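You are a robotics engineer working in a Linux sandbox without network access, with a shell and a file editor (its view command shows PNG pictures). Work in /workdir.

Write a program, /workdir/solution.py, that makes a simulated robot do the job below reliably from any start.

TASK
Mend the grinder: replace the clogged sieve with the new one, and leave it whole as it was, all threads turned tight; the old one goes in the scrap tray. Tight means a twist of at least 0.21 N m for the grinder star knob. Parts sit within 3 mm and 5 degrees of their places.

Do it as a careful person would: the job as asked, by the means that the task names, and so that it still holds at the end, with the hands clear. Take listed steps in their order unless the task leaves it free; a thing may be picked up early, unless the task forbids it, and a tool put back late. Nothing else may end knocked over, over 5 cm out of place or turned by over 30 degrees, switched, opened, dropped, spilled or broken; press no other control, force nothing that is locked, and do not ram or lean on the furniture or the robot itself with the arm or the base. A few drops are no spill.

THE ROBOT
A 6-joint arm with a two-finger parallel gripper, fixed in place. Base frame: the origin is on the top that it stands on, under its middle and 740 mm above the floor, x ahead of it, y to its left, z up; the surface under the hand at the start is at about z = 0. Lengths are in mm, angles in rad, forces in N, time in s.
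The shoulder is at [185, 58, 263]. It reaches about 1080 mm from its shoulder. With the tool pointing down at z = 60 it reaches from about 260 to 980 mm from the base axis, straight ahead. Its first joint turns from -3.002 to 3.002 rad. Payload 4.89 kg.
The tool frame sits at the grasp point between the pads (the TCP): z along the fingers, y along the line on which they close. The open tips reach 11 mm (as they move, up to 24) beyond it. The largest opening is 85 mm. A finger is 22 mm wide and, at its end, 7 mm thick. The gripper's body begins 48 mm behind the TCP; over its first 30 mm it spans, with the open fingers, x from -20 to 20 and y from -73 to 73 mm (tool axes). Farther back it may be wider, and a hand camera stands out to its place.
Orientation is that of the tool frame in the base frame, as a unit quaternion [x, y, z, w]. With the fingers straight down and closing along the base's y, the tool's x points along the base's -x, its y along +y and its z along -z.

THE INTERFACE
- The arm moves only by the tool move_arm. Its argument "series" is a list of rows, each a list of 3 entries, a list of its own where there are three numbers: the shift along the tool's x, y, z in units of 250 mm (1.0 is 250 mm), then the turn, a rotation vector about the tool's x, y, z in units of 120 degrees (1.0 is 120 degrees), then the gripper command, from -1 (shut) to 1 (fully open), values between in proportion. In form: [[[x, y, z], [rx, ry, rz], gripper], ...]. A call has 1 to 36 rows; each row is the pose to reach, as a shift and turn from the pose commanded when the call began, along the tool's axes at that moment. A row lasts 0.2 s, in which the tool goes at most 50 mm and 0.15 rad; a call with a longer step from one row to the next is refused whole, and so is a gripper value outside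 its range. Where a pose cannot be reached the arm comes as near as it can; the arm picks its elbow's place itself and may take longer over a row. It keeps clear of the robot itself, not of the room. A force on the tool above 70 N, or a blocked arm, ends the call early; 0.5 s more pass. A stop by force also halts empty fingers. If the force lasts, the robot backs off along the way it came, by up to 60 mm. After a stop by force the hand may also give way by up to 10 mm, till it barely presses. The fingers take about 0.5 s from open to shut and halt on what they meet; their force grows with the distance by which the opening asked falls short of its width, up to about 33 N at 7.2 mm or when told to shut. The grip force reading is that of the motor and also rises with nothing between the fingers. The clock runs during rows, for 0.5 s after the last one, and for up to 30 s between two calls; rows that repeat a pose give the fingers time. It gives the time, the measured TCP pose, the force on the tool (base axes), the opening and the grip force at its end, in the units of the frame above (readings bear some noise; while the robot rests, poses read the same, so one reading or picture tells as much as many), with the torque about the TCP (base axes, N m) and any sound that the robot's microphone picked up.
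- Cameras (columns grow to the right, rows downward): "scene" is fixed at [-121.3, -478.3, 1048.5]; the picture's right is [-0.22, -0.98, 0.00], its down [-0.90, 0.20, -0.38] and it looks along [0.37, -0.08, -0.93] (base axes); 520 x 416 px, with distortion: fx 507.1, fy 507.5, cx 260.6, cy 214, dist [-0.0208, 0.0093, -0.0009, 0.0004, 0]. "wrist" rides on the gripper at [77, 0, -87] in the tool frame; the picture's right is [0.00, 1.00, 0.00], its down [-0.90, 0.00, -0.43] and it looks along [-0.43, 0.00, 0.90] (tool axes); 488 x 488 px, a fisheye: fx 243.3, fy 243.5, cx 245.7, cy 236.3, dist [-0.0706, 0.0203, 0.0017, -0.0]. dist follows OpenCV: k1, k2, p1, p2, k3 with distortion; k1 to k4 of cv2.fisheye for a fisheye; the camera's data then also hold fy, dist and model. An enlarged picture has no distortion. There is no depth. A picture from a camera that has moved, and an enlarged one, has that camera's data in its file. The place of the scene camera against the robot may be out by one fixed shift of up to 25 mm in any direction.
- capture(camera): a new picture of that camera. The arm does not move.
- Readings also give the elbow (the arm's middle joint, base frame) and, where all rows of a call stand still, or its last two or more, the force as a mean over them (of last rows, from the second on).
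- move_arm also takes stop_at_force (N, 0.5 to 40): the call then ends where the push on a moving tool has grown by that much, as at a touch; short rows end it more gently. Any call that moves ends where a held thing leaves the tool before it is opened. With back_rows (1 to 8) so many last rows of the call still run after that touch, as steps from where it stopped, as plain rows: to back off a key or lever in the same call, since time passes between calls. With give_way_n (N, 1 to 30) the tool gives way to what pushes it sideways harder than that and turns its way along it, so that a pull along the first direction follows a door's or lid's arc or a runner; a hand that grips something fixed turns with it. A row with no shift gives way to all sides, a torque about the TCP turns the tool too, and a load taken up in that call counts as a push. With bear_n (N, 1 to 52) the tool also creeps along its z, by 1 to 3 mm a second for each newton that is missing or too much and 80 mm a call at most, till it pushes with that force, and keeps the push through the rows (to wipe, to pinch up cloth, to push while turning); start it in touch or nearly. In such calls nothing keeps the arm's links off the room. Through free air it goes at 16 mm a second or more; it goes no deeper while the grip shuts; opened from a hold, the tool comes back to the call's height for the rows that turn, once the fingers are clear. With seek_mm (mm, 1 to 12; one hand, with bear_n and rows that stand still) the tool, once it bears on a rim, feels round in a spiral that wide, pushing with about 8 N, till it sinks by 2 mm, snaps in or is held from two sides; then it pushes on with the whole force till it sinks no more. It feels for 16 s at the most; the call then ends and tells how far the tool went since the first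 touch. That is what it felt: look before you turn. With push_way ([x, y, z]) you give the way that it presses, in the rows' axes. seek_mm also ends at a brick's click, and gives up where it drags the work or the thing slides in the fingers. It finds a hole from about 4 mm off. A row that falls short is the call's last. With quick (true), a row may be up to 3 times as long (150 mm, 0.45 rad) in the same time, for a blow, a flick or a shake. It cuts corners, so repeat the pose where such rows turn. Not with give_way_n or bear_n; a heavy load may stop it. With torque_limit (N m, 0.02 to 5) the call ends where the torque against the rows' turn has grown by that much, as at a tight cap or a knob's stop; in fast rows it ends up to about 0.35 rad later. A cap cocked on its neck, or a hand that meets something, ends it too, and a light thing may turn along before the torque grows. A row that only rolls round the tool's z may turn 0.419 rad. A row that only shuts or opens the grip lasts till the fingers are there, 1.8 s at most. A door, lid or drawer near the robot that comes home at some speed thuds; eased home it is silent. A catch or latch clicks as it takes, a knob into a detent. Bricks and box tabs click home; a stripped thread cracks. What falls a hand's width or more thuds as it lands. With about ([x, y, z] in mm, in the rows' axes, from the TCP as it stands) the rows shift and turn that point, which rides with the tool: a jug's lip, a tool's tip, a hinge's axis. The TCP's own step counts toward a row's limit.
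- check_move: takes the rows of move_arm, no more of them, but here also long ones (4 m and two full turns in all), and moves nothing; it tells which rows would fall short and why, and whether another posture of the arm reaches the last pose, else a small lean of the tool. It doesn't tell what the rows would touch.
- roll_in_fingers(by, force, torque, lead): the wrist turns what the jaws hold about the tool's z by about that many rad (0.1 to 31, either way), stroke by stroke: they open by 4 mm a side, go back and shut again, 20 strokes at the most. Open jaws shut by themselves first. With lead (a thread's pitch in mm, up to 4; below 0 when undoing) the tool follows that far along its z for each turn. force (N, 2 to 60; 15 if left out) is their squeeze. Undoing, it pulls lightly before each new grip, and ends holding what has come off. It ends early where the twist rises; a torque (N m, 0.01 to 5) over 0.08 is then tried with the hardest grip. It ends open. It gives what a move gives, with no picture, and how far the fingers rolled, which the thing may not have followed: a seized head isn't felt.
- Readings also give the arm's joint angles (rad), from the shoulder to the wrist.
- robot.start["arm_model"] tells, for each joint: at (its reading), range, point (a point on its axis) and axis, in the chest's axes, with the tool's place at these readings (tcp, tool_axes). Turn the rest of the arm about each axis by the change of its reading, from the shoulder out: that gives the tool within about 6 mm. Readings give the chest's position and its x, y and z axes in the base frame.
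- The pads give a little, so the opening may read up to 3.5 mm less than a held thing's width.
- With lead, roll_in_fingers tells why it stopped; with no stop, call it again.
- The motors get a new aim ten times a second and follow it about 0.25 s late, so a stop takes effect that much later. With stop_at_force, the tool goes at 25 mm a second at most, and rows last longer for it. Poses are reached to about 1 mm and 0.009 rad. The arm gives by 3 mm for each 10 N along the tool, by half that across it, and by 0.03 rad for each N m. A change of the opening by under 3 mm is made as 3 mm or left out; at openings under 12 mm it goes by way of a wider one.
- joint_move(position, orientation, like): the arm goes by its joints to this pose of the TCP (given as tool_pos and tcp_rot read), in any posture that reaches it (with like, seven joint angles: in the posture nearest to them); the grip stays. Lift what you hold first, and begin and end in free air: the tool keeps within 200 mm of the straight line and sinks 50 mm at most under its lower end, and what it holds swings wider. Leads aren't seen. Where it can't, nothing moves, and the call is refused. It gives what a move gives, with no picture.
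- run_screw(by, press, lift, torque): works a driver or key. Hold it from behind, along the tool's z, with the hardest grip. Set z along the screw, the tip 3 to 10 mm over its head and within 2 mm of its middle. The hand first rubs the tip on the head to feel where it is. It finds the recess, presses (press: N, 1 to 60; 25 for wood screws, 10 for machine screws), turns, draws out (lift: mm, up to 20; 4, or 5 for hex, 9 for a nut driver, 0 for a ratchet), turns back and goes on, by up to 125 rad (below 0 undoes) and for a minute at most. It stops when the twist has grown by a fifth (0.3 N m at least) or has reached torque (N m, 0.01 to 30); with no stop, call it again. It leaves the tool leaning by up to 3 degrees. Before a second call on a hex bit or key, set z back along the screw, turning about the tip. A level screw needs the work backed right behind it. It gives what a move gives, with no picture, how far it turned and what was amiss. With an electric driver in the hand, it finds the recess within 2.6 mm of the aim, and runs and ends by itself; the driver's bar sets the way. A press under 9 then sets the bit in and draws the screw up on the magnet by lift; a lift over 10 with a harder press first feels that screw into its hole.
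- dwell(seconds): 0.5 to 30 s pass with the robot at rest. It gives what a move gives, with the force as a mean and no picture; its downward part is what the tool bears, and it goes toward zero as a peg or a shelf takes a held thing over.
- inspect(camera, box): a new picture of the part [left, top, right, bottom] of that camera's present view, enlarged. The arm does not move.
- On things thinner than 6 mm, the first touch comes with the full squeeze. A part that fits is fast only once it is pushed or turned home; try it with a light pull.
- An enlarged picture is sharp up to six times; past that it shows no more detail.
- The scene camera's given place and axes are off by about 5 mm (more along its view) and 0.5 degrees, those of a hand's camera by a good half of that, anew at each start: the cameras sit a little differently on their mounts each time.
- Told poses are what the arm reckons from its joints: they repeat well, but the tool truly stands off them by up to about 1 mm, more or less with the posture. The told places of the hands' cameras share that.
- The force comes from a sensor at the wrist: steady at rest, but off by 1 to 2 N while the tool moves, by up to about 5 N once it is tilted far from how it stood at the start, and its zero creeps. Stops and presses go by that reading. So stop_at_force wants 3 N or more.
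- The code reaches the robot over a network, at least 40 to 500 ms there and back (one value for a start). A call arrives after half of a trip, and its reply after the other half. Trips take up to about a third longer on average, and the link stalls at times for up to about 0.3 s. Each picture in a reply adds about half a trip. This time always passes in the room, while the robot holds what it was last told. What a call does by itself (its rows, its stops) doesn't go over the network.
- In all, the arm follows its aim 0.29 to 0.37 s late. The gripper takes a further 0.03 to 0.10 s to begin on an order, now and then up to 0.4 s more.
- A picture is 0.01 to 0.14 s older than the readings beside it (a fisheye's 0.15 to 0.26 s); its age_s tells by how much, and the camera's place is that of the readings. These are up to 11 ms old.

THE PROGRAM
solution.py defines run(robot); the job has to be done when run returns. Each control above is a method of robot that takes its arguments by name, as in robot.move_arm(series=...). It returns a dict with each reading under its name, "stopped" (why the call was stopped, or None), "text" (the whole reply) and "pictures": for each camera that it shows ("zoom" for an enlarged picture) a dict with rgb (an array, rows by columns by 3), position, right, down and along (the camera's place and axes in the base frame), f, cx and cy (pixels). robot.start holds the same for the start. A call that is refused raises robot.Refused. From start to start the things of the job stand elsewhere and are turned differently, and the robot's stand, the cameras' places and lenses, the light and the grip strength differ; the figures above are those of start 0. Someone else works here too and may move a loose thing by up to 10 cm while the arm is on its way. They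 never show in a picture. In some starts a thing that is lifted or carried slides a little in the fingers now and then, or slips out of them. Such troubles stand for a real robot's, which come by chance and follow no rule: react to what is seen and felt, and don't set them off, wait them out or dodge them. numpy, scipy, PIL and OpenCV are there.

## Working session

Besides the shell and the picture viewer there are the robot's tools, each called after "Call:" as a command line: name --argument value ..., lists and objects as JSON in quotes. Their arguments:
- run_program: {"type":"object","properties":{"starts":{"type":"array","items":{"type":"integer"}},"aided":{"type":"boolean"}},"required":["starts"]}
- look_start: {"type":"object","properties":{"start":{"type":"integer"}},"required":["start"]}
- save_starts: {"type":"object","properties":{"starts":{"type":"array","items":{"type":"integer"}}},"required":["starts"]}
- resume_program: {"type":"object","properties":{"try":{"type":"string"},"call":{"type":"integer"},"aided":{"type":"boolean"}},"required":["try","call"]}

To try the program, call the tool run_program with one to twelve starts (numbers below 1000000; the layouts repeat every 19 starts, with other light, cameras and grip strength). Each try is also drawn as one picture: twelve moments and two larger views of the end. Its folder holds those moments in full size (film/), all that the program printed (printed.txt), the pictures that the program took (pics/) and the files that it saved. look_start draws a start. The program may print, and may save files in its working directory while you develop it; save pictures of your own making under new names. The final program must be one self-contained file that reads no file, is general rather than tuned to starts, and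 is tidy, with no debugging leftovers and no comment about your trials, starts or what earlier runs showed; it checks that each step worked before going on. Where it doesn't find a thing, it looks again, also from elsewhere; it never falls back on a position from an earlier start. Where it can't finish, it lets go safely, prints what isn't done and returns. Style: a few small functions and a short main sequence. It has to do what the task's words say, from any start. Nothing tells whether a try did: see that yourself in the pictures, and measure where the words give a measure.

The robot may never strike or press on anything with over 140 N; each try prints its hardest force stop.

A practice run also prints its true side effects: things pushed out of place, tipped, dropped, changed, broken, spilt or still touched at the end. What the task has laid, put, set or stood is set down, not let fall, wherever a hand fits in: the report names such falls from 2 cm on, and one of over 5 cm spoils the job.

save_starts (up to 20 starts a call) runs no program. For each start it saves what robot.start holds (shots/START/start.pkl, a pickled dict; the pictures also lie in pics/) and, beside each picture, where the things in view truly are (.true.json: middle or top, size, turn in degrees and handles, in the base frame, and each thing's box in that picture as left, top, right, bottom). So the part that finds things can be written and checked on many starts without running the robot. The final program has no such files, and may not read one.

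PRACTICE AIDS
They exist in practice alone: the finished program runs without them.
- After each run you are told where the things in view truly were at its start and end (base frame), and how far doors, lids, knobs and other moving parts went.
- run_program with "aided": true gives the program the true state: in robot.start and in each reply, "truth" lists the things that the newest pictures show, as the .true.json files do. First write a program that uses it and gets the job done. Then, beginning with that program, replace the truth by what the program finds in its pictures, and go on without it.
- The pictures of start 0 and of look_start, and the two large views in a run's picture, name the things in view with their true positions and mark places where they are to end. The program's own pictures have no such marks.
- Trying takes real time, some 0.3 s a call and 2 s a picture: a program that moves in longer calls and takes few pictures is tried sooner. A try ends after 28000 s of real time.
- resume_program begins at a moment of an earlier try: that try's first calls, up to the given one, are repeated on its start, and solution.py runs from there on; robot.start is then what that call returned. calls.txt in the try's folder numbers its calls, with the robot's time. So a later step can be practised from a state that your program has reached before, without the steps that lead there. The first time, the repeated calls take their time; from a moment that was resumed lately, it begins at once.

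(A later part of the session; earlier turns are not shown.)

```bash
cd /workdir/dev; sed -n 830,1240p main.py
```

```text
            leads.sort(key=lambda middle: np.linalg.norm((middle - part.middle)[:2]))
            if self.identify(part, [*leads, part.middle]):
                return
        turns = shape.turns(upright(0, heading(part.pose)), 4 if shape is KNOB else 12)
        for views in filter(None, self.lookouts(part.pose[:3, 3])):
            leads = [pose for score, pose in search(views, shape.edges[::3], places, turns, 3) if score > 0.25]
            if not part.before and any(self.examine(part, pose) and self.examine(part) for pose in leads):
                return
            if self.identify(part, [pose[:3, 3] + half for pose in leads]):
                return
        raise Failure(f"the {part.name} was not found")

    def locate(self, part):
        if part.before or not self.examine(part):
            self.hunt(part)

    # Choosing grips and places

    def swing(self, place, outward):
        """The least and greatest yaw of a stroke on the knob at this place."""
        wrist = self.arm.wrist(place, outward)
        return outward + max(-STROKE, wrist - WRIST_LIMIT), outward + min(STROKE, wrist + WRIST_LIMIT)

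    def grip_yaw(self, part, pose):
        """The yaw, near the one that suits the part, that leaves the hand room at this pose."""
        arm, place = self.arm, pose[:3, 3] + UP * part.shape.grip
        if apart(pose, part.home) < 5:
            return np.mean(self.swing(place, part.yaw))
        near = self.bench.obstacles(part)
        near = near[np.linalg.norm(near[:, :2] - place[:2], axis=1) < 150]
        yaws = [arm.within_limit(place, part.yaw + a) for a in np.radians(np.arange(-180, 180, 5))]
        usual = arm.wrist(part.home[:3, 3], self.grip_yaw(part, part.home))
        return max(yaws, key=lambda yaw: room(near, downward(place, yaw), part.shape.width + GAP)
                   - 2 * abs(wrap(yaw - part.yaw)) - abs(arm.wrist(place, yaw) - usual))

    def free_place(self, part):
        """A pose on bare bench near the grinder that the hand can reach, with room to spare."""
        places, obstacles = self.bench.free_places(part, part.home), self.bench.obstacles(part)
        while len(places):
            pose = frame(places[0], part.pose[:3, :3])
            tool = downward(places[0] + UP * part.shape.grip, self.grip_yaw(part, pose))
            if room(obstacles, tool, part.shape.width + GAP) > 12 and self.arm.reaches(
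                    at_height(tool, TRAVEL_Z), *[frame(35 * unit(a)) @ tool for a in np.arange(6) * np.pi / 3]):
                return pose
            places = places[np.linalg.norm(places - places[0], axis=1) > 25]
        raise Failure(f"there is no room to put the {part.name} down")

    # Handling parts

    def grasp(self, part, z):
        """Goes down round the part, which has just been examined, with open jaws."""
        arm = self.arm
        on_stud = part.shape is KNOB and self.bench.is_home(part)
        arm.jaws(part.shape.width + (7 if on_stud else GAP))
        grip = downward([*part.pose[:2, 3], z], heading(arm.aim))
        if not arm.go(raised(grip, 45), stop_at_force=8):
            arm.settle(raised(grip, 45))
            if not arm.feel(-45, 6):
                return arm.settle(grip)
        raise Mishap(f"the fingers met something above the {part.name}")

    def holds(self, part):
        return abs(self.arm.width - part.shape.width) < 4

    def grip(self, part):
        self.arm.jaws(0)
        self.held, self.hold, part.before = part, np.linalg.inv(self.arm.pose) @ part.pose, self.bench.views

    def lift(self, part, height):
        if self.arm.feel(height, 20):
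            self.arm.feel(-10, 15)
            self.arm.loosen()
            self.held = part.before = None
            raise Mishap(f"the {part.name} is stuck")

    def pick(self, part):
        """Takes the part, which has just been examined, and draws it off its place."""
        arm = self.arm
        self.grasp(part, part.pose[2, 3] + part.shape.grip)
        self.grip(part)
        if not self.holds(part):
            raise Mishap(f"the {part.name} is not in the fingers")
        self.lift(part, self.bench.is_home(part) * part.shape.socket + 8)

    def measure_hold(self, part):
        """Looks at how the part sits in the fingers, in which it may have slid."""
        shape, pose = part.shape, self.arm.pose @ self.hold
        view = self.arm.zoom(pose[:3, 3] + UP * shape.height * 0.6, shape.radius + 15)
        places = np.array([grid(pose[:3, 3] + UP * z, 1.6, 0.8) for z in np.arange(-16, 3, 0.8)])
        turns = shape.turns(pose, 12) if shape is KNOB else [pose[:3, :3]]
        _, pose = search([view], shape.edges[::2], places, turns)[0]
        score, pose = refine([view], shape.edges, pose, np.array([1, 1, 2, 0.01, 0.01, 0.05 * bool(shape.fold)]))
        if score < shape.match * 0.55 or not self.holds(part):
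            raise Mishap(f"the {part.name} is askew in the fingers")
        self.hold = np.linalg.inv(self.arm.pose) @ pose

    def tool_for(self, target, yaw=None):
        """The tool pose that brings the held part to the target; with a yaw, the part may turn."""
        grip = np.linalg.inv(self.hold)
        return (target if yaw is None else upright(target[:3, 3], yaw - heading(grip))) @ grip

    def carry(self, part, goal, hang=0):
        """Carries the held part to the tool's goal, keeping just above what lies beneath it."""
        arm, obstacles = self.arm, self.bench.obstacles(part)
        way = [arm.aim] + arm.line(arm.aim, at_height(goal, arm.aim[2, 3]), 16)
        need = np.array([headroom(obstacles, pose, part.shape.width, part.shape.radius, max(hang, self.hold[2, 3]))
                         for pose in way]) + CLEARANCE
        need[-1] = max(need[-1], goal[2, 3])
        need = np.minimum(np.maximum.accumulate(need), np.maximum.accumulate(need[::-1])[::-1])
        poses, level = [], arm.aim[2, 3]
        for a, b, z in zip(way, way[1:], np.maximum(need[:-1], need[1:])):
            poses += [at_height(a, z)] * 2 * int(abs(z - level) > 3) + [at_height(b, z)]
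            level = z
        arm.go(*poses)

    def release(self, part, gap=GAP):
        self.arm.jaws(part.shape.width + gap)
        self.held = part.before = None
        self.arm.feel(30, 10)

    def set_down(self, part, target, yaw):
        arm, goal = self.arm, self.tool_for(target, yaw)
        self.carry(part, goal)
        arm.go(at_height(arm.aim, goal[2, 3] - 6), stop_at_force=4)
        if abs(arm.pose[2, 3] - goal[2, 3] - 7) > 11:
            raise Mishap(f"the {part.name} finds no footing")
        part.pose = upright(target[:3, 3], heading(arm.pose @ self.hold))
        self.release(part)

    def insert(self, part):
        """Lowers the held part into its place, and feels round for that if it stands proud."""
        arm, shape = self.arm, part.shape
        yaw = self.grip_yaw(part, part.home) if shape in (KNOB, SIEVE) else None
        self.carry(part, self.tool_for(part.home, yaw))
        self.measure_hold(part)
        goal = self.tool_for(part.home, yaw)
        over = at_least(raised(goal, shape.socket + 6), arm.aim[2, 3])
        arm.go(over)
        arm.settle(over, self.hold[2, 3])
        if not arm.feel(goal[2, 3] + shape.socket + 4 - over[2, 3], 6):
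            arm.settle(raised(goal, shape.socket + 4), self.hold[2, 3])
            arm.feel(-shape.socket - 11, 8)
        if arm.pose[2, 3] - goal[2, 3] > 2.5:
            arm.seek()
            arm.feel(-shape.socket, 6)
        if arm.pose[2, 3] - goal[2, 3] > 2.5:
            raise Mishap(f"the {part.name} does not go into its place")
        part.pose = part.home
        self.release(part, 7 if shape is KNOB else GAP)

    def has_swing_room(self, place, yaw, obstacles):
        """Whether the hand, with its camera toward yaw, may lean both ways above this place."""
        arm = self.arm
        along, across, z = ((obstacles - place * [1, 1, 0]) @ turn(UP * yaw)).T
        barred = (np.abs(across) < 70) & (np.abs(along) < 150) & (z > np.abs(along) / 2 - 35)
        barred |= (np.hypot(along + 210, across) < 150) & (z > 80)
        tool = downward([*place[:2], 30], yaw)
        return abs(arm.wrist(place, yaw)) < 1.5 and not barred.any() and arm.reaches(
            raised(tool, 200), tilted(tool, -0.55), raised(tilted(tool, 1.05), 60),
            tilted(tool, 1.05) @ frame([0, 0, -90]), tilted(tool, 1.05))

    def righting_place(self, part):
        """A (place, yaw) near the part at which the hand has the room to stand it up."""
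        places, obstacles = self.bench.free_places(part, part.pose), self.bench.obstacles(part)
        while len(places):
            for wrist in (0.5, -0.5, 0.95, -0.95, 1.4, -1.4):
                yaw = heading(self.arm.above(places[0], 0, wrist))
                if self.has_swing_room(places[0], yaw, obstacles):
                    return places[0], yaw
            places = places[np.linalg.norm(places - places[0], axis=1) > 30]
        raise Failure(f"there is no room to stand the {part.name} up")

    def toppled_grip(self, part):
        """The (tool pose, width) that takes a toppled part, square to its axis if there is room."""
        arm, shape, obstacles = self.arm, part.shape, self.bench.obstacles(part)
        tilt, top = lean(part.pose), np.arctan2(part.pose[1, 2], part.pose[0, 2])
        waist, width = part.point(shape.waist[0]), shape.waist[1]
        if tilt < 0.6:
            tool = downward(part.point(shape.grip), self.grip_yaw(part, upright(part.pose[:3, 3])))
            return frame(tool[:3, 3], leaning(top, tilt) @ tool[:3, :3]), shape.width
        floor = placed(shape.body, part.pose)[:, 0, 2].min()
        tools = [downward(waist + UP * 16, arm.within_limit(waist, top + a)) for a in np.arange(48) * np.pi / 24]
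        for tool in tools[::3] if tilt > 2.9 else tools[:1]:
            if self.has_swing_room(waist, heading(tool), obstacles):
                return at_least(tilted(tool, -0.52, 16), floor + 27), width
        tool = max(tools, key=lambda tool: min(room(obstacles, tool, width + GAP), 4)
                   + 4 * np.cos(heading(tool) - top) ** 8)
        return at_least(tool, floor + 25), width

    def tip(self, part):
        """Takes a toppled part to where there is room and puts it down turned toward upright."""
        arm = self.arm
        grip, width = self.toppled_grip(part)
        place, yaw = self.righting_place(part)
        start = grip @ frame([0, 0, -60])
        if not self.hover(downward(start[:3, 3], heading(start))):
            raise Mishap(f"the {part.name} is out of reach")
        arm.jaws(width + GAP)
        if not arm.go(start, stop_at_force=8):
            arm.settle(start, 16)
            arm.go(arm.aim @ frame([0, 0, 60]), stop_at_force=6)
        if np.linalg.norm((arm.pose - grip)[:3, 3]) > 5:
            raise Mishap(f"the fingers met something above the {part.name}")
        self.grip(part)
        if arm.width < 8:
            raise Mishap(f"the {part.name} is not in the fingers")
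        self.lift(part, 30)
        arm.rise(0)
        top = (arm.aim @ self.hold)[:3, 2] @ turn(UP * heading(arm.aim))
        angle = min(np.arctan2(top[0], top[2]), 1.05) if top[2] > -0.8 else 1.05
        if angle < -0.6:
            yaw, angle = yaw + np.pi, 0
        goal = tilted(downward(place, yaw), angle, 16)
        goal = raised(goal, max(8 - placed(part.shape.edges, goal @ self.hold)[:, 0, 2].min(), 30))
        self.carry(part, downward(goal[:3, 3] + UP * 20, yaw), part.shape.radius + 25)
        arm.go(raised(goal, 20))
        arm.feel(-60, 4)
        self.let_go()
        arm.go(arm.aim @ frame([0, 0, -50]))
        arm.rise(60)

    def stand_up(self, part):
        """Makes sure that the part, which has just been located, stands upright."""
        for _ in range(TRIES):
            if lean(part.pose) < 0.1:
                return
            self.tip(part)
            self.locate(part)
        raise Mishap(f"the {part.name} does not stand up")

    def let_go(self):
        """Opens the fingers and notes about where their part has come down."""
        part, self.held = self.held, None
        if part is not None:
            pose = self.arm.pose @ self.hold
            middle = pose[:3] @ [0, 0, part.shape.height / 2, 1]
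            part.pose = upright([*middle[:2], np.median(self.bench.floors(middle))], heading(pose))
        self.arm.loosen()

    def recover(self):
        """Frees the hand after a mishap, setting down what it still holds."""
        arm, part = self.arm, self.held
        if part is not None and self.holds(part) and self.hold[2, 2] < -0.95:
            arm.feel(part.shape.socket, 20)
            spot = self.free_place(part)
            return self.set_down(part, spot, self.grip_yaw(part, spot))
        if part is not None and arm.width > 8:
            arm.feel(-arm.pose[2, 3], 4)
        self.let_go()
        arm.rise(np.clip(TRAVEL_Z - arm.pose[2, 3], 0, 50))
        arm.jaws(85)

    def repeat(self, step, part):
        """Does a step, recovering from mishaps in between."""
        trouble = None
        for _ in range(TRIES):
            try:
                if trouble:
                    self.recover()
                return step(part)
            except (Mishap, self.robot.Refused) as mishap:
                trouble = mishap
        raise Failure(str(trouble))

    # Threads

    def strokes(self, start, end, count, rows, **options):
        """Turns the knob by strokes from yaw start to yaw end; ends gripping it."""
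        arm = self.arm
        place, gap = arm.aim[:3, 3], KNOB.width + 7
        way, yaw = [], start + wrap(heading(arm.aim) - start)
        for _ in range(count):
            way += [(downward(place, y), gap) for y in np.linspace(yaw, start, 3)]
            way += [(downward(place, y), 0) for y in [*np.linspace(start, end, rows + 1), end]]
            yaw = end
        return arm.follow(way, **options)

    def unscrew(self, knob):
        """Undoes the knob, which has just been examined, till a light pull lifts it."""
        arm = self.arm
        knob.home = frame([*knob.pose[:2, 3], EAR_Z + THREAD], knob.home[:3, :3])
        low, high = self.swing(knob.home[:3, 3], knob.yaw)
        self.grasp(knob, STROKE_Z)
        for batch in range(1, 26):
            self.strokes(low, high, 5, 2)
            if not self.holds(knob):
                raise Mishap(f"the {knob.name} is not in the fingers")
            if batch * 5 * (high - low) > 9 * np.pi:
                rest = arm.lift
                arm.go(raised(arm.aim, 3))
                free = rest - arm.lift < 2.5
                arm.go(raised(arm.aim, -3))
                if free:
                    knob.pose = knob.home
                    return self.release(knob, 7)
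        raise Mishap(f"the {knob.name} does not come loose")

    def wring(self, start, end):
        """Turns the knob on in small steps; True once it stands a steady twist of TIGHT."""
        arm, place = self.arm, self.arm.aim[:3, 3]
        arm.jaws(KNOB.width + 7)
        arm.go(downward(place, start))
        zero = arm.twist
        arm.jaws(0)
        for yaw in np.linspace(start, end, 17)[1:]:
            arm.go(downward(place, yaw))
            if arm.twist - zero > TIGHT:
                return True
        return False

    def tighten(self, knob):
        """Runs the knob, which has just been examined, down its thread and turns it tight."""
        low, high = self.swing(knob.home[:3, 3], knob.yaw)
        self.grasp(knob, STROKE_Z)
        for _ in range(25):
            if self.strokes(high, low, 4, 4, torque_limit=0.3) and self.wring(high, low):
                knob.pose = raised(knob.home, -THREAD)
                return self.release(knob, 7)
        raise Mishap(f"the {knob.name} does not tighten")

    # The steps

    def take_off(self, part):
        self.locate(part)
        if self.bench.is_home(part) and part.shape is KNOB:
            self.unscrew(part)
        self.stand_up(part)
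        if part.pose[2, 3] > BOX_Z / 2:
            self.survey()
            spot = self.free_place(part)
            self.locate(part)
            self.pick(part)
            self.set_down(part, spot, self.grip_yaw(part, spot))
            self.locate(part)

    def aim_at_tray(self, part):
        """Looks at the tray from above; the jaws are to open along its long side."""
        arm, bench = self.arm, self.bench
        self.survey()
        if bench.tray is None:
            raise Mishap("the scrap tray was not found")
        place = bench.tray[:3, 3]
        part.yaw = min(heading(bench.tray) + np.array([-0.5, 0.5]) * np.pi, key=lambda a: abs(arm.wrist(place, a)))
        arm.hop(downward(place + UP * TRAVEL_Z, part.yaw), TRAVEL_Z)
        tray = spot_tray(arm.look(), place)
        if tray is not None:
            bench.tray = tray

    def scrap(self, part):
        bench = self.bench
        self.aim_at_tray(part)
        self.locate(part)
        if not bench.is_scrapped(part):
            self.stand_up(part)
            self.pick(part)
            self.set_down(part, raised(bench.tray, TRAY_Z), part.yaw)
            self.aim_at_tray(part)
            if not (self.examine(part) and bench.is_scrapped(part)):
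                raise Mishap(f"the {part.name} is not in the tray")

    def fit(self, part):
        bench = self.bench
        if part is bench.throat:
            part.home = frame([*bench.new.pose[:2, 3], THROAT_Z], part.home[:3, :3])
        self.survey()
        self.locate(part)
        if not bench.is_home(part):
            self.stand_up(part)
            self.pick(part)
            self.insert(part)
            self.confirm(part)

    def fasten(self, knob):
        self.fit(knob)
        self.tighten(knob)
        self.confirm(knob)

    def confirm(self, part):
        if not (self.examine(part) and self.bench.is_home(part)):
            raise Mishap(f"the {part.name} is not in its place")

    def withdraw(self):
        """Lets go of anything still held, on a footing, and takes the hand clear."""
        arm = self.arm
        with suppress(Mishap, self.robot.Refused):
            if self.held is not None and arm.width > 8:
                arm.feel(-arm.pose[2, 3], 4)
        with suppress(Mishap, self.robot.Refused):
            self.let_go()
            arm.rise(max(TRAVEL_Z + 40 - arm.pose[2, 3], 0))


def run(robot):
    job = Job(robot)
    bench = job.bench
    steps = [(job.measure, bench.cover), (job.hunt, bench.new),
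             *[(job.take_off, part) for part in (*bench.knobs, bench.cover, bench.throat)],
             (job.scrap, bench.old),
             *[(job.fit, part) for part in (bench.new, bench.throat, bench.cover)],
             *[(job.fasten, knob) for knob in bench.knobs]]
    try:
        while steps:
            job.repeat(*steps[0])
            steps.pop(0)
        print("The grinder is mended.")
    except Failure as failure:
        print(f"Stopped because {failure}. Not done:",
              "; ".join(f"{step.__name__.replace('_', ' ')} the {part.name}" for step, part in steps))
    job.withdraw()
```

```bash
cd /workdir/dev; cat hook.py inj.py b.sh f.sh ed.py; cat o20.py o18.py; ls ../runs | tail -40
```

```text
# ================= dev hook =================
import pickle as _pk, time as _tm, functools as _ft, traceback as _tb
_L=open('log.txt','w'); _S={'d':0,'n':0,'t':0,'truth':None,'calls':0}
def _f(x):
    if isinstance(x,Part): return x.name+'@'+_f(x.pose)
    if x is None: return '-'
    if isinstance(x,np.ndarray):
        if x.shape==(4,4): return '<%.1f %.1f %.1f y%.1f l%.1f>'%(*x[:3,3],np.degrees(heading(x)),np.degrees(min(lean(x),np.pi-lean(x)) if abs(x[2,2])>0.9 else lean(x)))
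        return str(np.round(x,3).tolist()) if x.size<13 else '..'
    if isinstance(x,(float,np.floating)): return '%.2f'%x
    if isinstance(x,View): return 'v%d'%getattr(x,'n',0)
    if isinstance(x,(list,tuple)): return '['+' '.join(_f(y) for y in x[:6])+']'
    if isinstance(x,(Job,Arm,Shape)): return ''
    return getattr(x,'__name__',None) or str(x)
def _w(s): _L.write('%7.1f %s%s\n'%(_S['t'],' '*_S['d'],s)); _L.flush()
def _wrap(fn,pre=True,skip=0):
    @_ft.wraps(fn)
    def g(*a,**k):
        if pre: _w('> '+fn.__name__+' '+' '.join(_f(x) for x in a))
        _S['d']+=1
        try: r=fn(*a,**k)
        except (Mishap,Failure) as e:
            _S['d']-=1; _w('! %s %s: %s'%(fn.__name__,type(e).__name__,e))
            if not hasattr(e,'told'): e.told=1; print(int(_S['t']),'#%d'%_S['calls'],fn.__name__,str(e)[:60])
            raise
        _S['d']-=1
        if r is not None or not pre: _w('= '+fn.__name__+' '+('' if pre else ' '.join(_f(x) for x in a[:1]))+' -> '+_f(r))
        return r
    return g
for _n,_v in list(vars(Job).items()):
    if callable(_v) and _n[0]!='_' and _n not in('swing','grip_yaw','aim_at_tray','tool_for','holds','repeat','strokes','hover','look_round','lookouts','has_swing_room','identify','lift') and not isinstance(_v,staticmethod): setattr(Job,_n,_wrap(_v))
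_q={'q':0}
def _quiet(fn):
    def g(*a,**k):
        _q['q']+=1; t=_tm.process_time()
        try: r=fn(*a,**k)
        finally: _q['q']-=1
        if not _q['q']: _w('= %s %s -> %s (%.0fs)'%(fn.__name__,_f(a[0]),_f(r),_tm.process_time()-t))
        return r
    return g
for _n in ('refine','calibrate','search','spot_lying','spot_changes','spot_grinder'): globals()[_n]=_quiet(globals()[_n])
_hv=Job.hover
def _hover(s,g):
    r=_hv(s,g)
    if not r: _w('hover refused '+_f(g))
    return r
Job.hover=_hover
_rp=Job.repeat
def _repeat(s,step,part):
    b,a=s.bench,s.arm; _S['step']=_S.get('step',-1)+1
    if _S['step']<_S.get('skip',0): return
    if b.views and 'skip' not in _S:
        s.robot.dwell(seconds=0.5)
        _pk.dump(dict(step=_S['step'],b={k:getattr(b,k) for k in('grinder','axis','tray','places','bare')},views=[v.camera for v in b.views],parts=[(p.home,p.pose,p.yaw) for p in b.parts],
          a={k:getattr(a,k) for k in('aim','opening','pivot','offset','lens_pose','mount')},lens=a.lens.camera),open('state%d.pkl'%_S['calls'],'wb'))
        _w('STATE %d step %d %s %s'%(_S['calls'],_S['step'],step.__name__,part.name))
    return _rp(s,step,part)
Job.repeat=_repeat
def _restore(path):
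    d=_pk.load(open(path,'rb')); _S['skip']=d['step']
    def init(s,robot):
        s.robot=robot; s.held=s.hold=None; a=s.arm=Arm.__new__(Arm); a.robot=robot; a.read(robot.dwell(seconds=0.5)); vars(a).update(d['a']); a.lens=View(d['lens'])
        b=s.bench=Bench(); vars(b).update(d['b']); b.views=[View(c,a.mount) for c in d['views']]
        for p,x in zip(b.parts,d["parts"]): p.home,p.pose,p.yaw=x
    Job.__init__=init
for _n in ('settle',):
    def _mk(fn):
        def g(s,goal,*a):
            c=_S['calls']; fn(s,goal,*a); _w('settle %d miss %s'%(_S['calls']-c,_f(np.round((goal-s.pose)[:3]@[0,0,a[0] if a else 0,1],1))))
        return g
    setattr(Arm,_n,_mk(getattr(Arm,_n)))
_vi=View.__init__
def _init(s,picture,mount=np.zeros(6)):
    _vi(s,picture,mount)
    if _q['q']: return
    _S['n']+=1; s.n=_S['n']
    _pk.dump({'pictures':{'p':picture},'mount':mount,'truth':_S['truth'],'tool':_S.get('tool')},open('v%03d.pkl'%s.n,'wb'))
    if _S['truth'] and _S.get('tool') is not None:
        p=np.array(_S['tool'][0]); T=[t for t in _S['truth'] if 'centre' in t and t['name']!='leaflet']
        T.sort(key=lambda t:np.hypot(*(t['centre']-p)[:2])+0.3*abs(t['centre'][2]-p[2]))
        _w('view %d truth %s'%(s.n,[(t['name'][-7:],t['centre'],t['yaw'],t['tilt']) for t in T[:2]]))
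View.__init__=_init
class _Spy:
    def __init__(s,r): s._r=r; s.start=r.start; s.Refused=r.Refused
    def __getattr__(s,n):
        def call(**k):
            r=getattr(s._r,n)(**k); _S['calls']+=1; _S['t']=r.get('clock',_S['t']); _S['truth']=r.get('truth')
            if n=='check_move' and 'fall short' in r['text']: _w('#%d check %d rows: %s'%(_S['calls'],len(k['series']),r['text'][:_S.get('ck',160)].replace('\n',' ')))
            if 'tool_pos' in r:
                _S['tool']=(r['tool_pos'],r['tcp_rot']); o={a:b for a,b in k.items() if a!='series'}
                snd=[l for l in r['text'].split('\n') if 'sound' in l or 'heard' in l]
                if o or r['stopped'] or snd or n!='move_arm' or _S.get('w')!=round(r['gripper_width']/5):
                    _w('#%d %s %s p%s F%s T%.2f w%.1f %s %s'%(_S['calls'],n[:4],o or '',r['tool_pos'],r['ft_force'],r['torque'][2],r['gripper_width'],(r['stopped'] or '')[:60],snd or ''))
                _S['w']=round(r['gripper_width']/5)
            return r
        return call
_run=run
def run(robot):
    t0=_tm.time()
    try: _run(_Spy(robot))
    except Exception: _w(_tb.format_exc()); print(_tb.format_exc()[-400:])
    print('end',_S['t'],'calls',_S['calls'],'real',int(_tm.time()-t0))

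# ---- dev: test drops
import os as _os
_rng=np.random.default_rng(); _J={}
_ji=Job.__init__
def _jinit(s,r): _ji(s,r); _J['job']=s
Job.__init__=_jinit
_I={'n':-1,'first':int(_rng.choice([0,0,3,4,9])),'left':None,'seen':set()}
_pk0=Job.pick
def _pick(s,part):
    key=(part.name,bool(s.bench.old.pose[2,3]<30)); _I['left']=None
    if key not in _I['seen']:
        _I['seen'].add(key); _I['n']+=1
        if _I['n']>=_I['first'] and (part.shape is not COVER or _rng.random()<0.3):
            d=apart(part.pose,part.home); d=d if d>10 else {KNOB:70,COVER:210,THROAT:160,SIEVE:260}[part.shape]
            _I['left']=_rng.uniform(8,d+part.home[2,3]+2*part.shape.socket+20)
    return _pk0(s,part)
Job.pick=_pick
_fo=Arm.follow
def _follow(s,way,**o):
    job=_J.get('job')
    if job and job.held is not None and _I['left'] is not None and way[0][1]==0:
        prev=s.aim
        for i,(p,g) in enumerate(way):
            d=np.linalg.norm((p-prev)[:3,3])
            if d>_I['left']:
                op=job.held.shape.width+14; f=_I['left']/d; _I['left']=None
                if o: w=way[:i]+[(frame((p-prev)[:3,3]*f)@prev,0)]; w+=[(w[-1][0],op)]*2
                else: w=way[:i]+[(q,op) for q,_ in (way+way[-1:]*3)[i:i+3]]
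                try: _fo(s,w,**o)
                except Mishap: pass
                s.aim=s.pose; s.robot.dwell(seconds=2); _fo(s,[(s.aim,s.opening)]*2); s.width=0
                if s.pose[2,3]-job.hold[2,3]>0: pass
                r=s.robot.capture(camera='wrist'); loc=lambda c:np.round((np.array(c)-job.bench.axis)@job.bench.grinder[:3,:3]).astype(int).tolist()
                T=[t for t in r.get('truth',[]) if 'centre' in t and job.held.name.split(' ')[-2 if job.held.shape is KNOB else -1 if job.held.shape is not SIEVE else 0] in t['name']]
                T=[t for t in T if not any(k is not job.held and k.shape is KNOB and np.linalg.norm(k.pose[:2,3]-t['centre'][:2])<6 for k in job.bench.parts)]
                m='DROP %s at %s -> %s'%(job.held.name,loc((s.pose@job.hold)[:3,3]),[(loc(t['centre']),t['tilt']) for t in T])
                print(m); _w('#%d '%_S['calls']+m)
                e=Mishap('test drop'); e.told=1; raise e
            _I['left']-=d; prev=p
    return _fo(s,way,**o)
Arm.follow=_follow
#!/bin/sh
cd /workdir/dev; cat main.py hook.py $1 > ../solution.py; python3 -m py_compile ../solution.py
#!/bin/sh
grep -v "check \|hover refused\|= search\|= refine\|settle\|STATE\|dwel\|! \(set_down\|take_off\|fit\|insert\|scrap\|fasten\|stand_up\|pick\)" | cut -c1-${1:-190}
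class Ed:
    def __init__(s,f='/workdir/dev/main.py'): s.f=f; s.t=open(f).read()
    def __call__(s,a,b,n=1):
        assert s.t.count(a)==n,(s.t.count(a),a)
        s.t=s.t.replace(a,b)
    def block(s,a,z,b):
        assert s.t.count(a)==1,(s.t.count(a),a)
        i=s.t.index(a); j=s.t.index(z,i+len(a)); s.t=s.t[:i]+b+s.t[j:]
    def save(s): open(s.f,'w').write(s.t)
import os; os.environ['OMP_NUM_THREADS']='1'; os.environ['OPENBLAS_NUM_THREADS']='1'
from o18 import *
import multiprocessing as mp,collections
cv2.setNumThreads(1)
def one(c):
    sh=SH[c['k']]; G=upright([*c['G'][:2],0],np.radians(c['G'][2])); mid=np.array(c['mid'])
    vs=[V(c['run'],n) for n in c['ns']]; t=time.process_time()
    s,p=spot_lying(vs,sh,mid,LEDGES if within(mid,G,BOX_HALF) else (2,))
    return s,p,time.process_time()-t
if __name__=='__main__':
    C=pickle.load(open('cases.pkl','rb')); pos=sys.argv[1]=='+'; per=int(sys.argv[2]); n=collections.Counter(); D=[]
    for c in sorted(C,key=lambda c:c['old']*(1 if pos else -1)):
        if (c['d']<SH[c['k']].radius+12)!=pos or (len(sys.argv)>4 and c['k'] not in sys.argv[4]): continue
        if not pos and c['d']<SH[c['k']].radius*2+40: continue
        key=(c['run'],str(c['true']) if pos else c['k']); n[key]+=1
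        if n[key]<=per: D.append(c)
    D=D[:int(sys.argv[3])]
    with mp.Pool(2) as P: R=P.map(one,D,1)
    good=collections.defaultdict(list)
    for c,(s,p,t) in zip(D,R):
        sh=SH[c['k']]; m=p[:3]@[0,0,sh.height/2,1]; l=np.degrees(lean(p))
        if not pos: good[c['k']].append('%.2f/%d/%d%s'%(s,l,m[2],'*'*(len(c['ns'])<3))); continue
        err=np.linalg.norm(m-c['true'][0]); dl=abs(l-c['true'][1]); dl=min(dl,abs(180-l-c['true'][1])) if sh is SIEVE else dl
        if err<(22 if sh is COVER else 5) and dl<10: good[c['k']].append('%.2f'%s)
        else: print('BAD',c['run'],c['ns'][0],c['k'],int(c['d']),c['true'],c['old'],'->',round(s,2),int(err),int(l))
    for k in good: print(k,*sorted(good[k]))
    print('time',np.mean([r[2] for r in R]),max(r[2] for r in R))
# collect scrutinize cases
import re,glob,pickle,sys,json
from o9 import *
SH={'knob':KNOB,'cover':COVER,'throat':THROAT,'sieve':SIEVE}
def cases():
    out=[]
    for f in sorted(glob.glob('/workdir/runs/02[1-9]_*/log.txt')+glob.glob('/workdir/runs/0[3-9]*/log.txt')):
        run=f.split('/')[-2]; T=open(f).read(); G=re.search(r'= calibrate .*-> \[\S+ <(\S+) (\S+) \S+ y(\S+)',T)
        if not G: continue
        G=[float(x) for x in G.groups()]
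        for l in T.split('\n'):
            m=re.search(r'> scrutinize  (.*?)@.*\[(\S+), (\S+), (\S+)\]',l)
            if m: name=m[1]; mid=[float(x) for x in m.groups()[1:]]
            m=re.search(r'= spot_lying \[(.*?)\] -> \[(\S+)',l)
            if m:
                ns=[int(x[1:]) for x in m[1].split()]; k=[k for k in SH if k in name][0]
                tr=[t for n in ns for t in (pickle.load(open(f'/workdir/runs/{run}/v{n:03d}.pkl','rb'))['truth'] or [])]
                if not tr: continue
                tr=[t for t in tr if 'centre' in t and k in t['name']]; tr.sort(key=lambda t:np.hypot(*(np.array(t['centre'])-mid)[:2]))
                d=np.hypot(*(np.array(tr[0]['centre'])-mid)[:2]) if tr else 999
                out.append(dict(run=run,ns=ns,k=k,mid=mid,G=G,d=d,true=(tr[0]['centre'],tr[0]['tilt']) if tr else None,old=float(m[2])))
    return out
if __name__=='__main__':
    C=cases(); pickle.dump(C,open('cases.pkl','wb'))
    import collections
    print(collections.Counter((c['k'],c['d']<SH[c['k']].radius*1.0+12) for c in C))
    for c in C:
        if c['d']<SH[c['k']].radius+12 and c['old']<0.65: print(c['run'],c['ns'][0],c['k'],int(c['d']),c['true'],c['old'])
023_start8
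024_start0
024_start11
024_start14
024_start16
024_start17
024_start2
024_start3
024_start4
024_start5
024_start7
024_start8
024_start9
025_start100
025_start101
025_start102
025_start103
025_start104
025_start105
025_start106
025_start107
025_start108
025_start109
025_start110
025_start111
026_start0
026_start11
026_start14
026_start16
026_start17
026_start2
026_start3
026_start4
026_start5
026_start7
026_start8
026_start9
027_start14
027_start16
027_start5
```

```bash
cd /workdir/runs; grep -n "out of reach" 026_start8/log.txt | head -5; n=$(grep -n "out of reach" 026_start8/log.txt | head -1 | cut -d: -f1); sed -n "$((n-22)),$((n+14))p" 026_start8/log.txt | cut -c1-220; echo; for f in 025_*/log.txt; do grep -A3 "> measure_hold  cover" $f | grep "= refine" | sed 's/.*-> \[\([0-9.]*\) .*/\1/'; done | tr '\n' ' '; echo; for f in 025_*/log.txt; do grep -m1 "= calibrate" $f | sed 's/.*-> //' | cut -c1-50; done
```

```text
183:  698.9   ! tip Mishap: a pose is out of reach
184:  698.9  ! stand_up Mishap: a pose is out of reach
185:  698.9 ! take_off Mishap: a pose is out of reach
190:  701.8 ! recover Mishap: a pose is out of reach
195:  704.6 ! recover Mishap: a pose is out of reach
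  639.5      view 46 truth [('ar knob', [167.0, -400.0, 13.0], 165.0, 51), ('w sieve', [279.0, -405.0, 17.0], 109.0, 0)]
  648.5      view 47 truth [('ar knob', [167.0, -400.0, 13.0], 165.0, 51), ('w sieve', [279.0, -405.0, 17.0], 109.0, 0)]
  648.5      = spot_lying [v45 v46 v47] -> [0.88 <166.1 -392.1 7.4 y21.3 l51.2>] (6s)
  648.5     = scrutinize  -> [0.88 <166.1 -392.1 7.4 y21.3 l51.2>]
  648.5   > tip  star knob 1@<166.1 -392.1 7.4 y21.3 l51.2>
  648.5    > toppled_grip  star knob 1@<166.1 -392.1 7.4 y21.3 l51.2>
  648.5    = toppled_grip  -> [<168.0 -403.2 32.4 y-80.3 l0.0> 30]
  648.5    > righting_place  star knob 1@<166.1 -392.1 7.4 y21.3 l51.2>
  648.5    = righting_place  -> [[132.973, -380.634, 0.0] 0.91]
  670.6    #278 move  p[167.7, -402.7, 92.1] F[-1.3, -0.9, 0.5] T-0.01 w41.4  
  672.0    #279 move {'stop_at_force': 8} p[167.7, -402.7, 92.1] F[-1.3, -0.9, 0.4] T-0.01 w41.4  
  674.8    settle 2 miss [-0.3, 0.3, -0.6]
  678.4    #282 move {'stop_at_force': 6} p[168.1, -403.9, 32.8] F[-0.7, -1.0, 0.5] T0.00 w41.4  
  678.4    > grip  star knob 1@<166.1 -392.1 7.4 y21.3 l51.2>
  680.0     #283 move  p[168.1, -403.9, 32.8] F[-1.1, -0.8, 0.7] T0.01 w31.2  
  682.4    #284 move {'stop_at_force': 20} p[168.0, -403.6, 62.5] F[-0.8, -0.7, -0.4] T0.00 w31.2  
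  683.8    #285 move {'stop_at_force': 20} p[168.0, -403.5, 62.4] F[-1.1, -0.7, -0.1] T0.00 w31.2  
  683.8    > carry  star knob 1@<166.1 -392.1 7.4 y21.3 l51.2> <125.3 -390.4 45.3 y52.0 l0.0> 41
  693.6    #288 move {'stop_at_force': 4} p[124.8, -390.3, 25.8] F[0.1, -1.6, -1.2] T0.12 w30.8 stopped in row 1: the force on the tool changed by as much a 
  693.6    > let_go 
  695.2     #289 move  p[124.8, -390.4, 26.0] F[0.1, -1.6, -0.8] T0.12 w38.8  
  698.9    #291 move {'stop_at_force': 20} p[100.6, -421.0, 78.6] F[-0.2, -1.2, -0.7] T0.03 w38.8  
  698.9   ! tip Mishap: a pose is out of reach
  698.9  ! stand_up Mishap: a pose is out of reach
  698.9 ! take_off Mishap: a pose is out of reach
  698.9 > recover 
  698.9  > let_go 
  700.5   #292 move  p[100.7, -421.0, 78.5] F[-0.3, -1.3, -0.9] T0.03 w46.7  
  701.8  #293 move {'stop_at_force': 20} p[100.7, -421.0, 78.5] F[-0.2, -1.0, -0.9] T0.01 w46.7  
  701.8 ! recover Mishap: a pose is out of reach
  701.8 > recover 
  701.8  > let_go 
  703.3   #294 move  p[100.7, -421.0, 78.5] F[0.0, -1.3, -0.9] T0.04 w54.7  
  704.6  #295 move {'stop_at_force': 20} p[100.7, -421.0, 78.5] F[0.0, -1.1, -0.7] T0.04 w54.7  
  704.6 ! recover Mishap: a pose is out of reach
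  704.6 > recover 
  704.6  > let_go 

0.36 0.35 0.40 0.40 0.35 0.31 0.37 0.40 0.36 0.36 0.39 
[0.43 <252.6 -610.1 0.0 y-89.9 l0.0> [1.019, 0.861
[0.45 <540.3 -323.3 0.0 y-45.2 l0.0> [-0.953, -3.0
[0.46 <203.5 -560.1 0.0 y-90.2 l0.0> [1.721, -0.60
[0.45 <253.4 -609.2 0.0 y-90.2 l0.0> [1.089, -2.28
[0.45 <609.9 -252.8 0.0 y-45.2 l0.0> [1.352, 0.188
[0.44 <252.6 -559.3 0.0 y-90.2 l0.0> [-3.653, -4.5
[0.45 <202.3 -560.7 0.0 y-89.9 l0.0> [1.279, -1.26
[0.45 <539.1 -252.9 0.0 y-45.3 l0.0> [-3.228, -1.6
[0.46 <201.9 -559.8 0.0 y-89.9 l0.0> [0.064, 0.938
[0.46 <540.0 -251.9 0.0 y-45.0 l0.0> [-0.038, 2.99
[0.47 <591.1 -252.8 0.0 y-180.0 l0.0> [0.357, -1.7
[0.45 <203.8 -559.4 0.0 y-90.1 l0.0> [-3.647, -4.6
```

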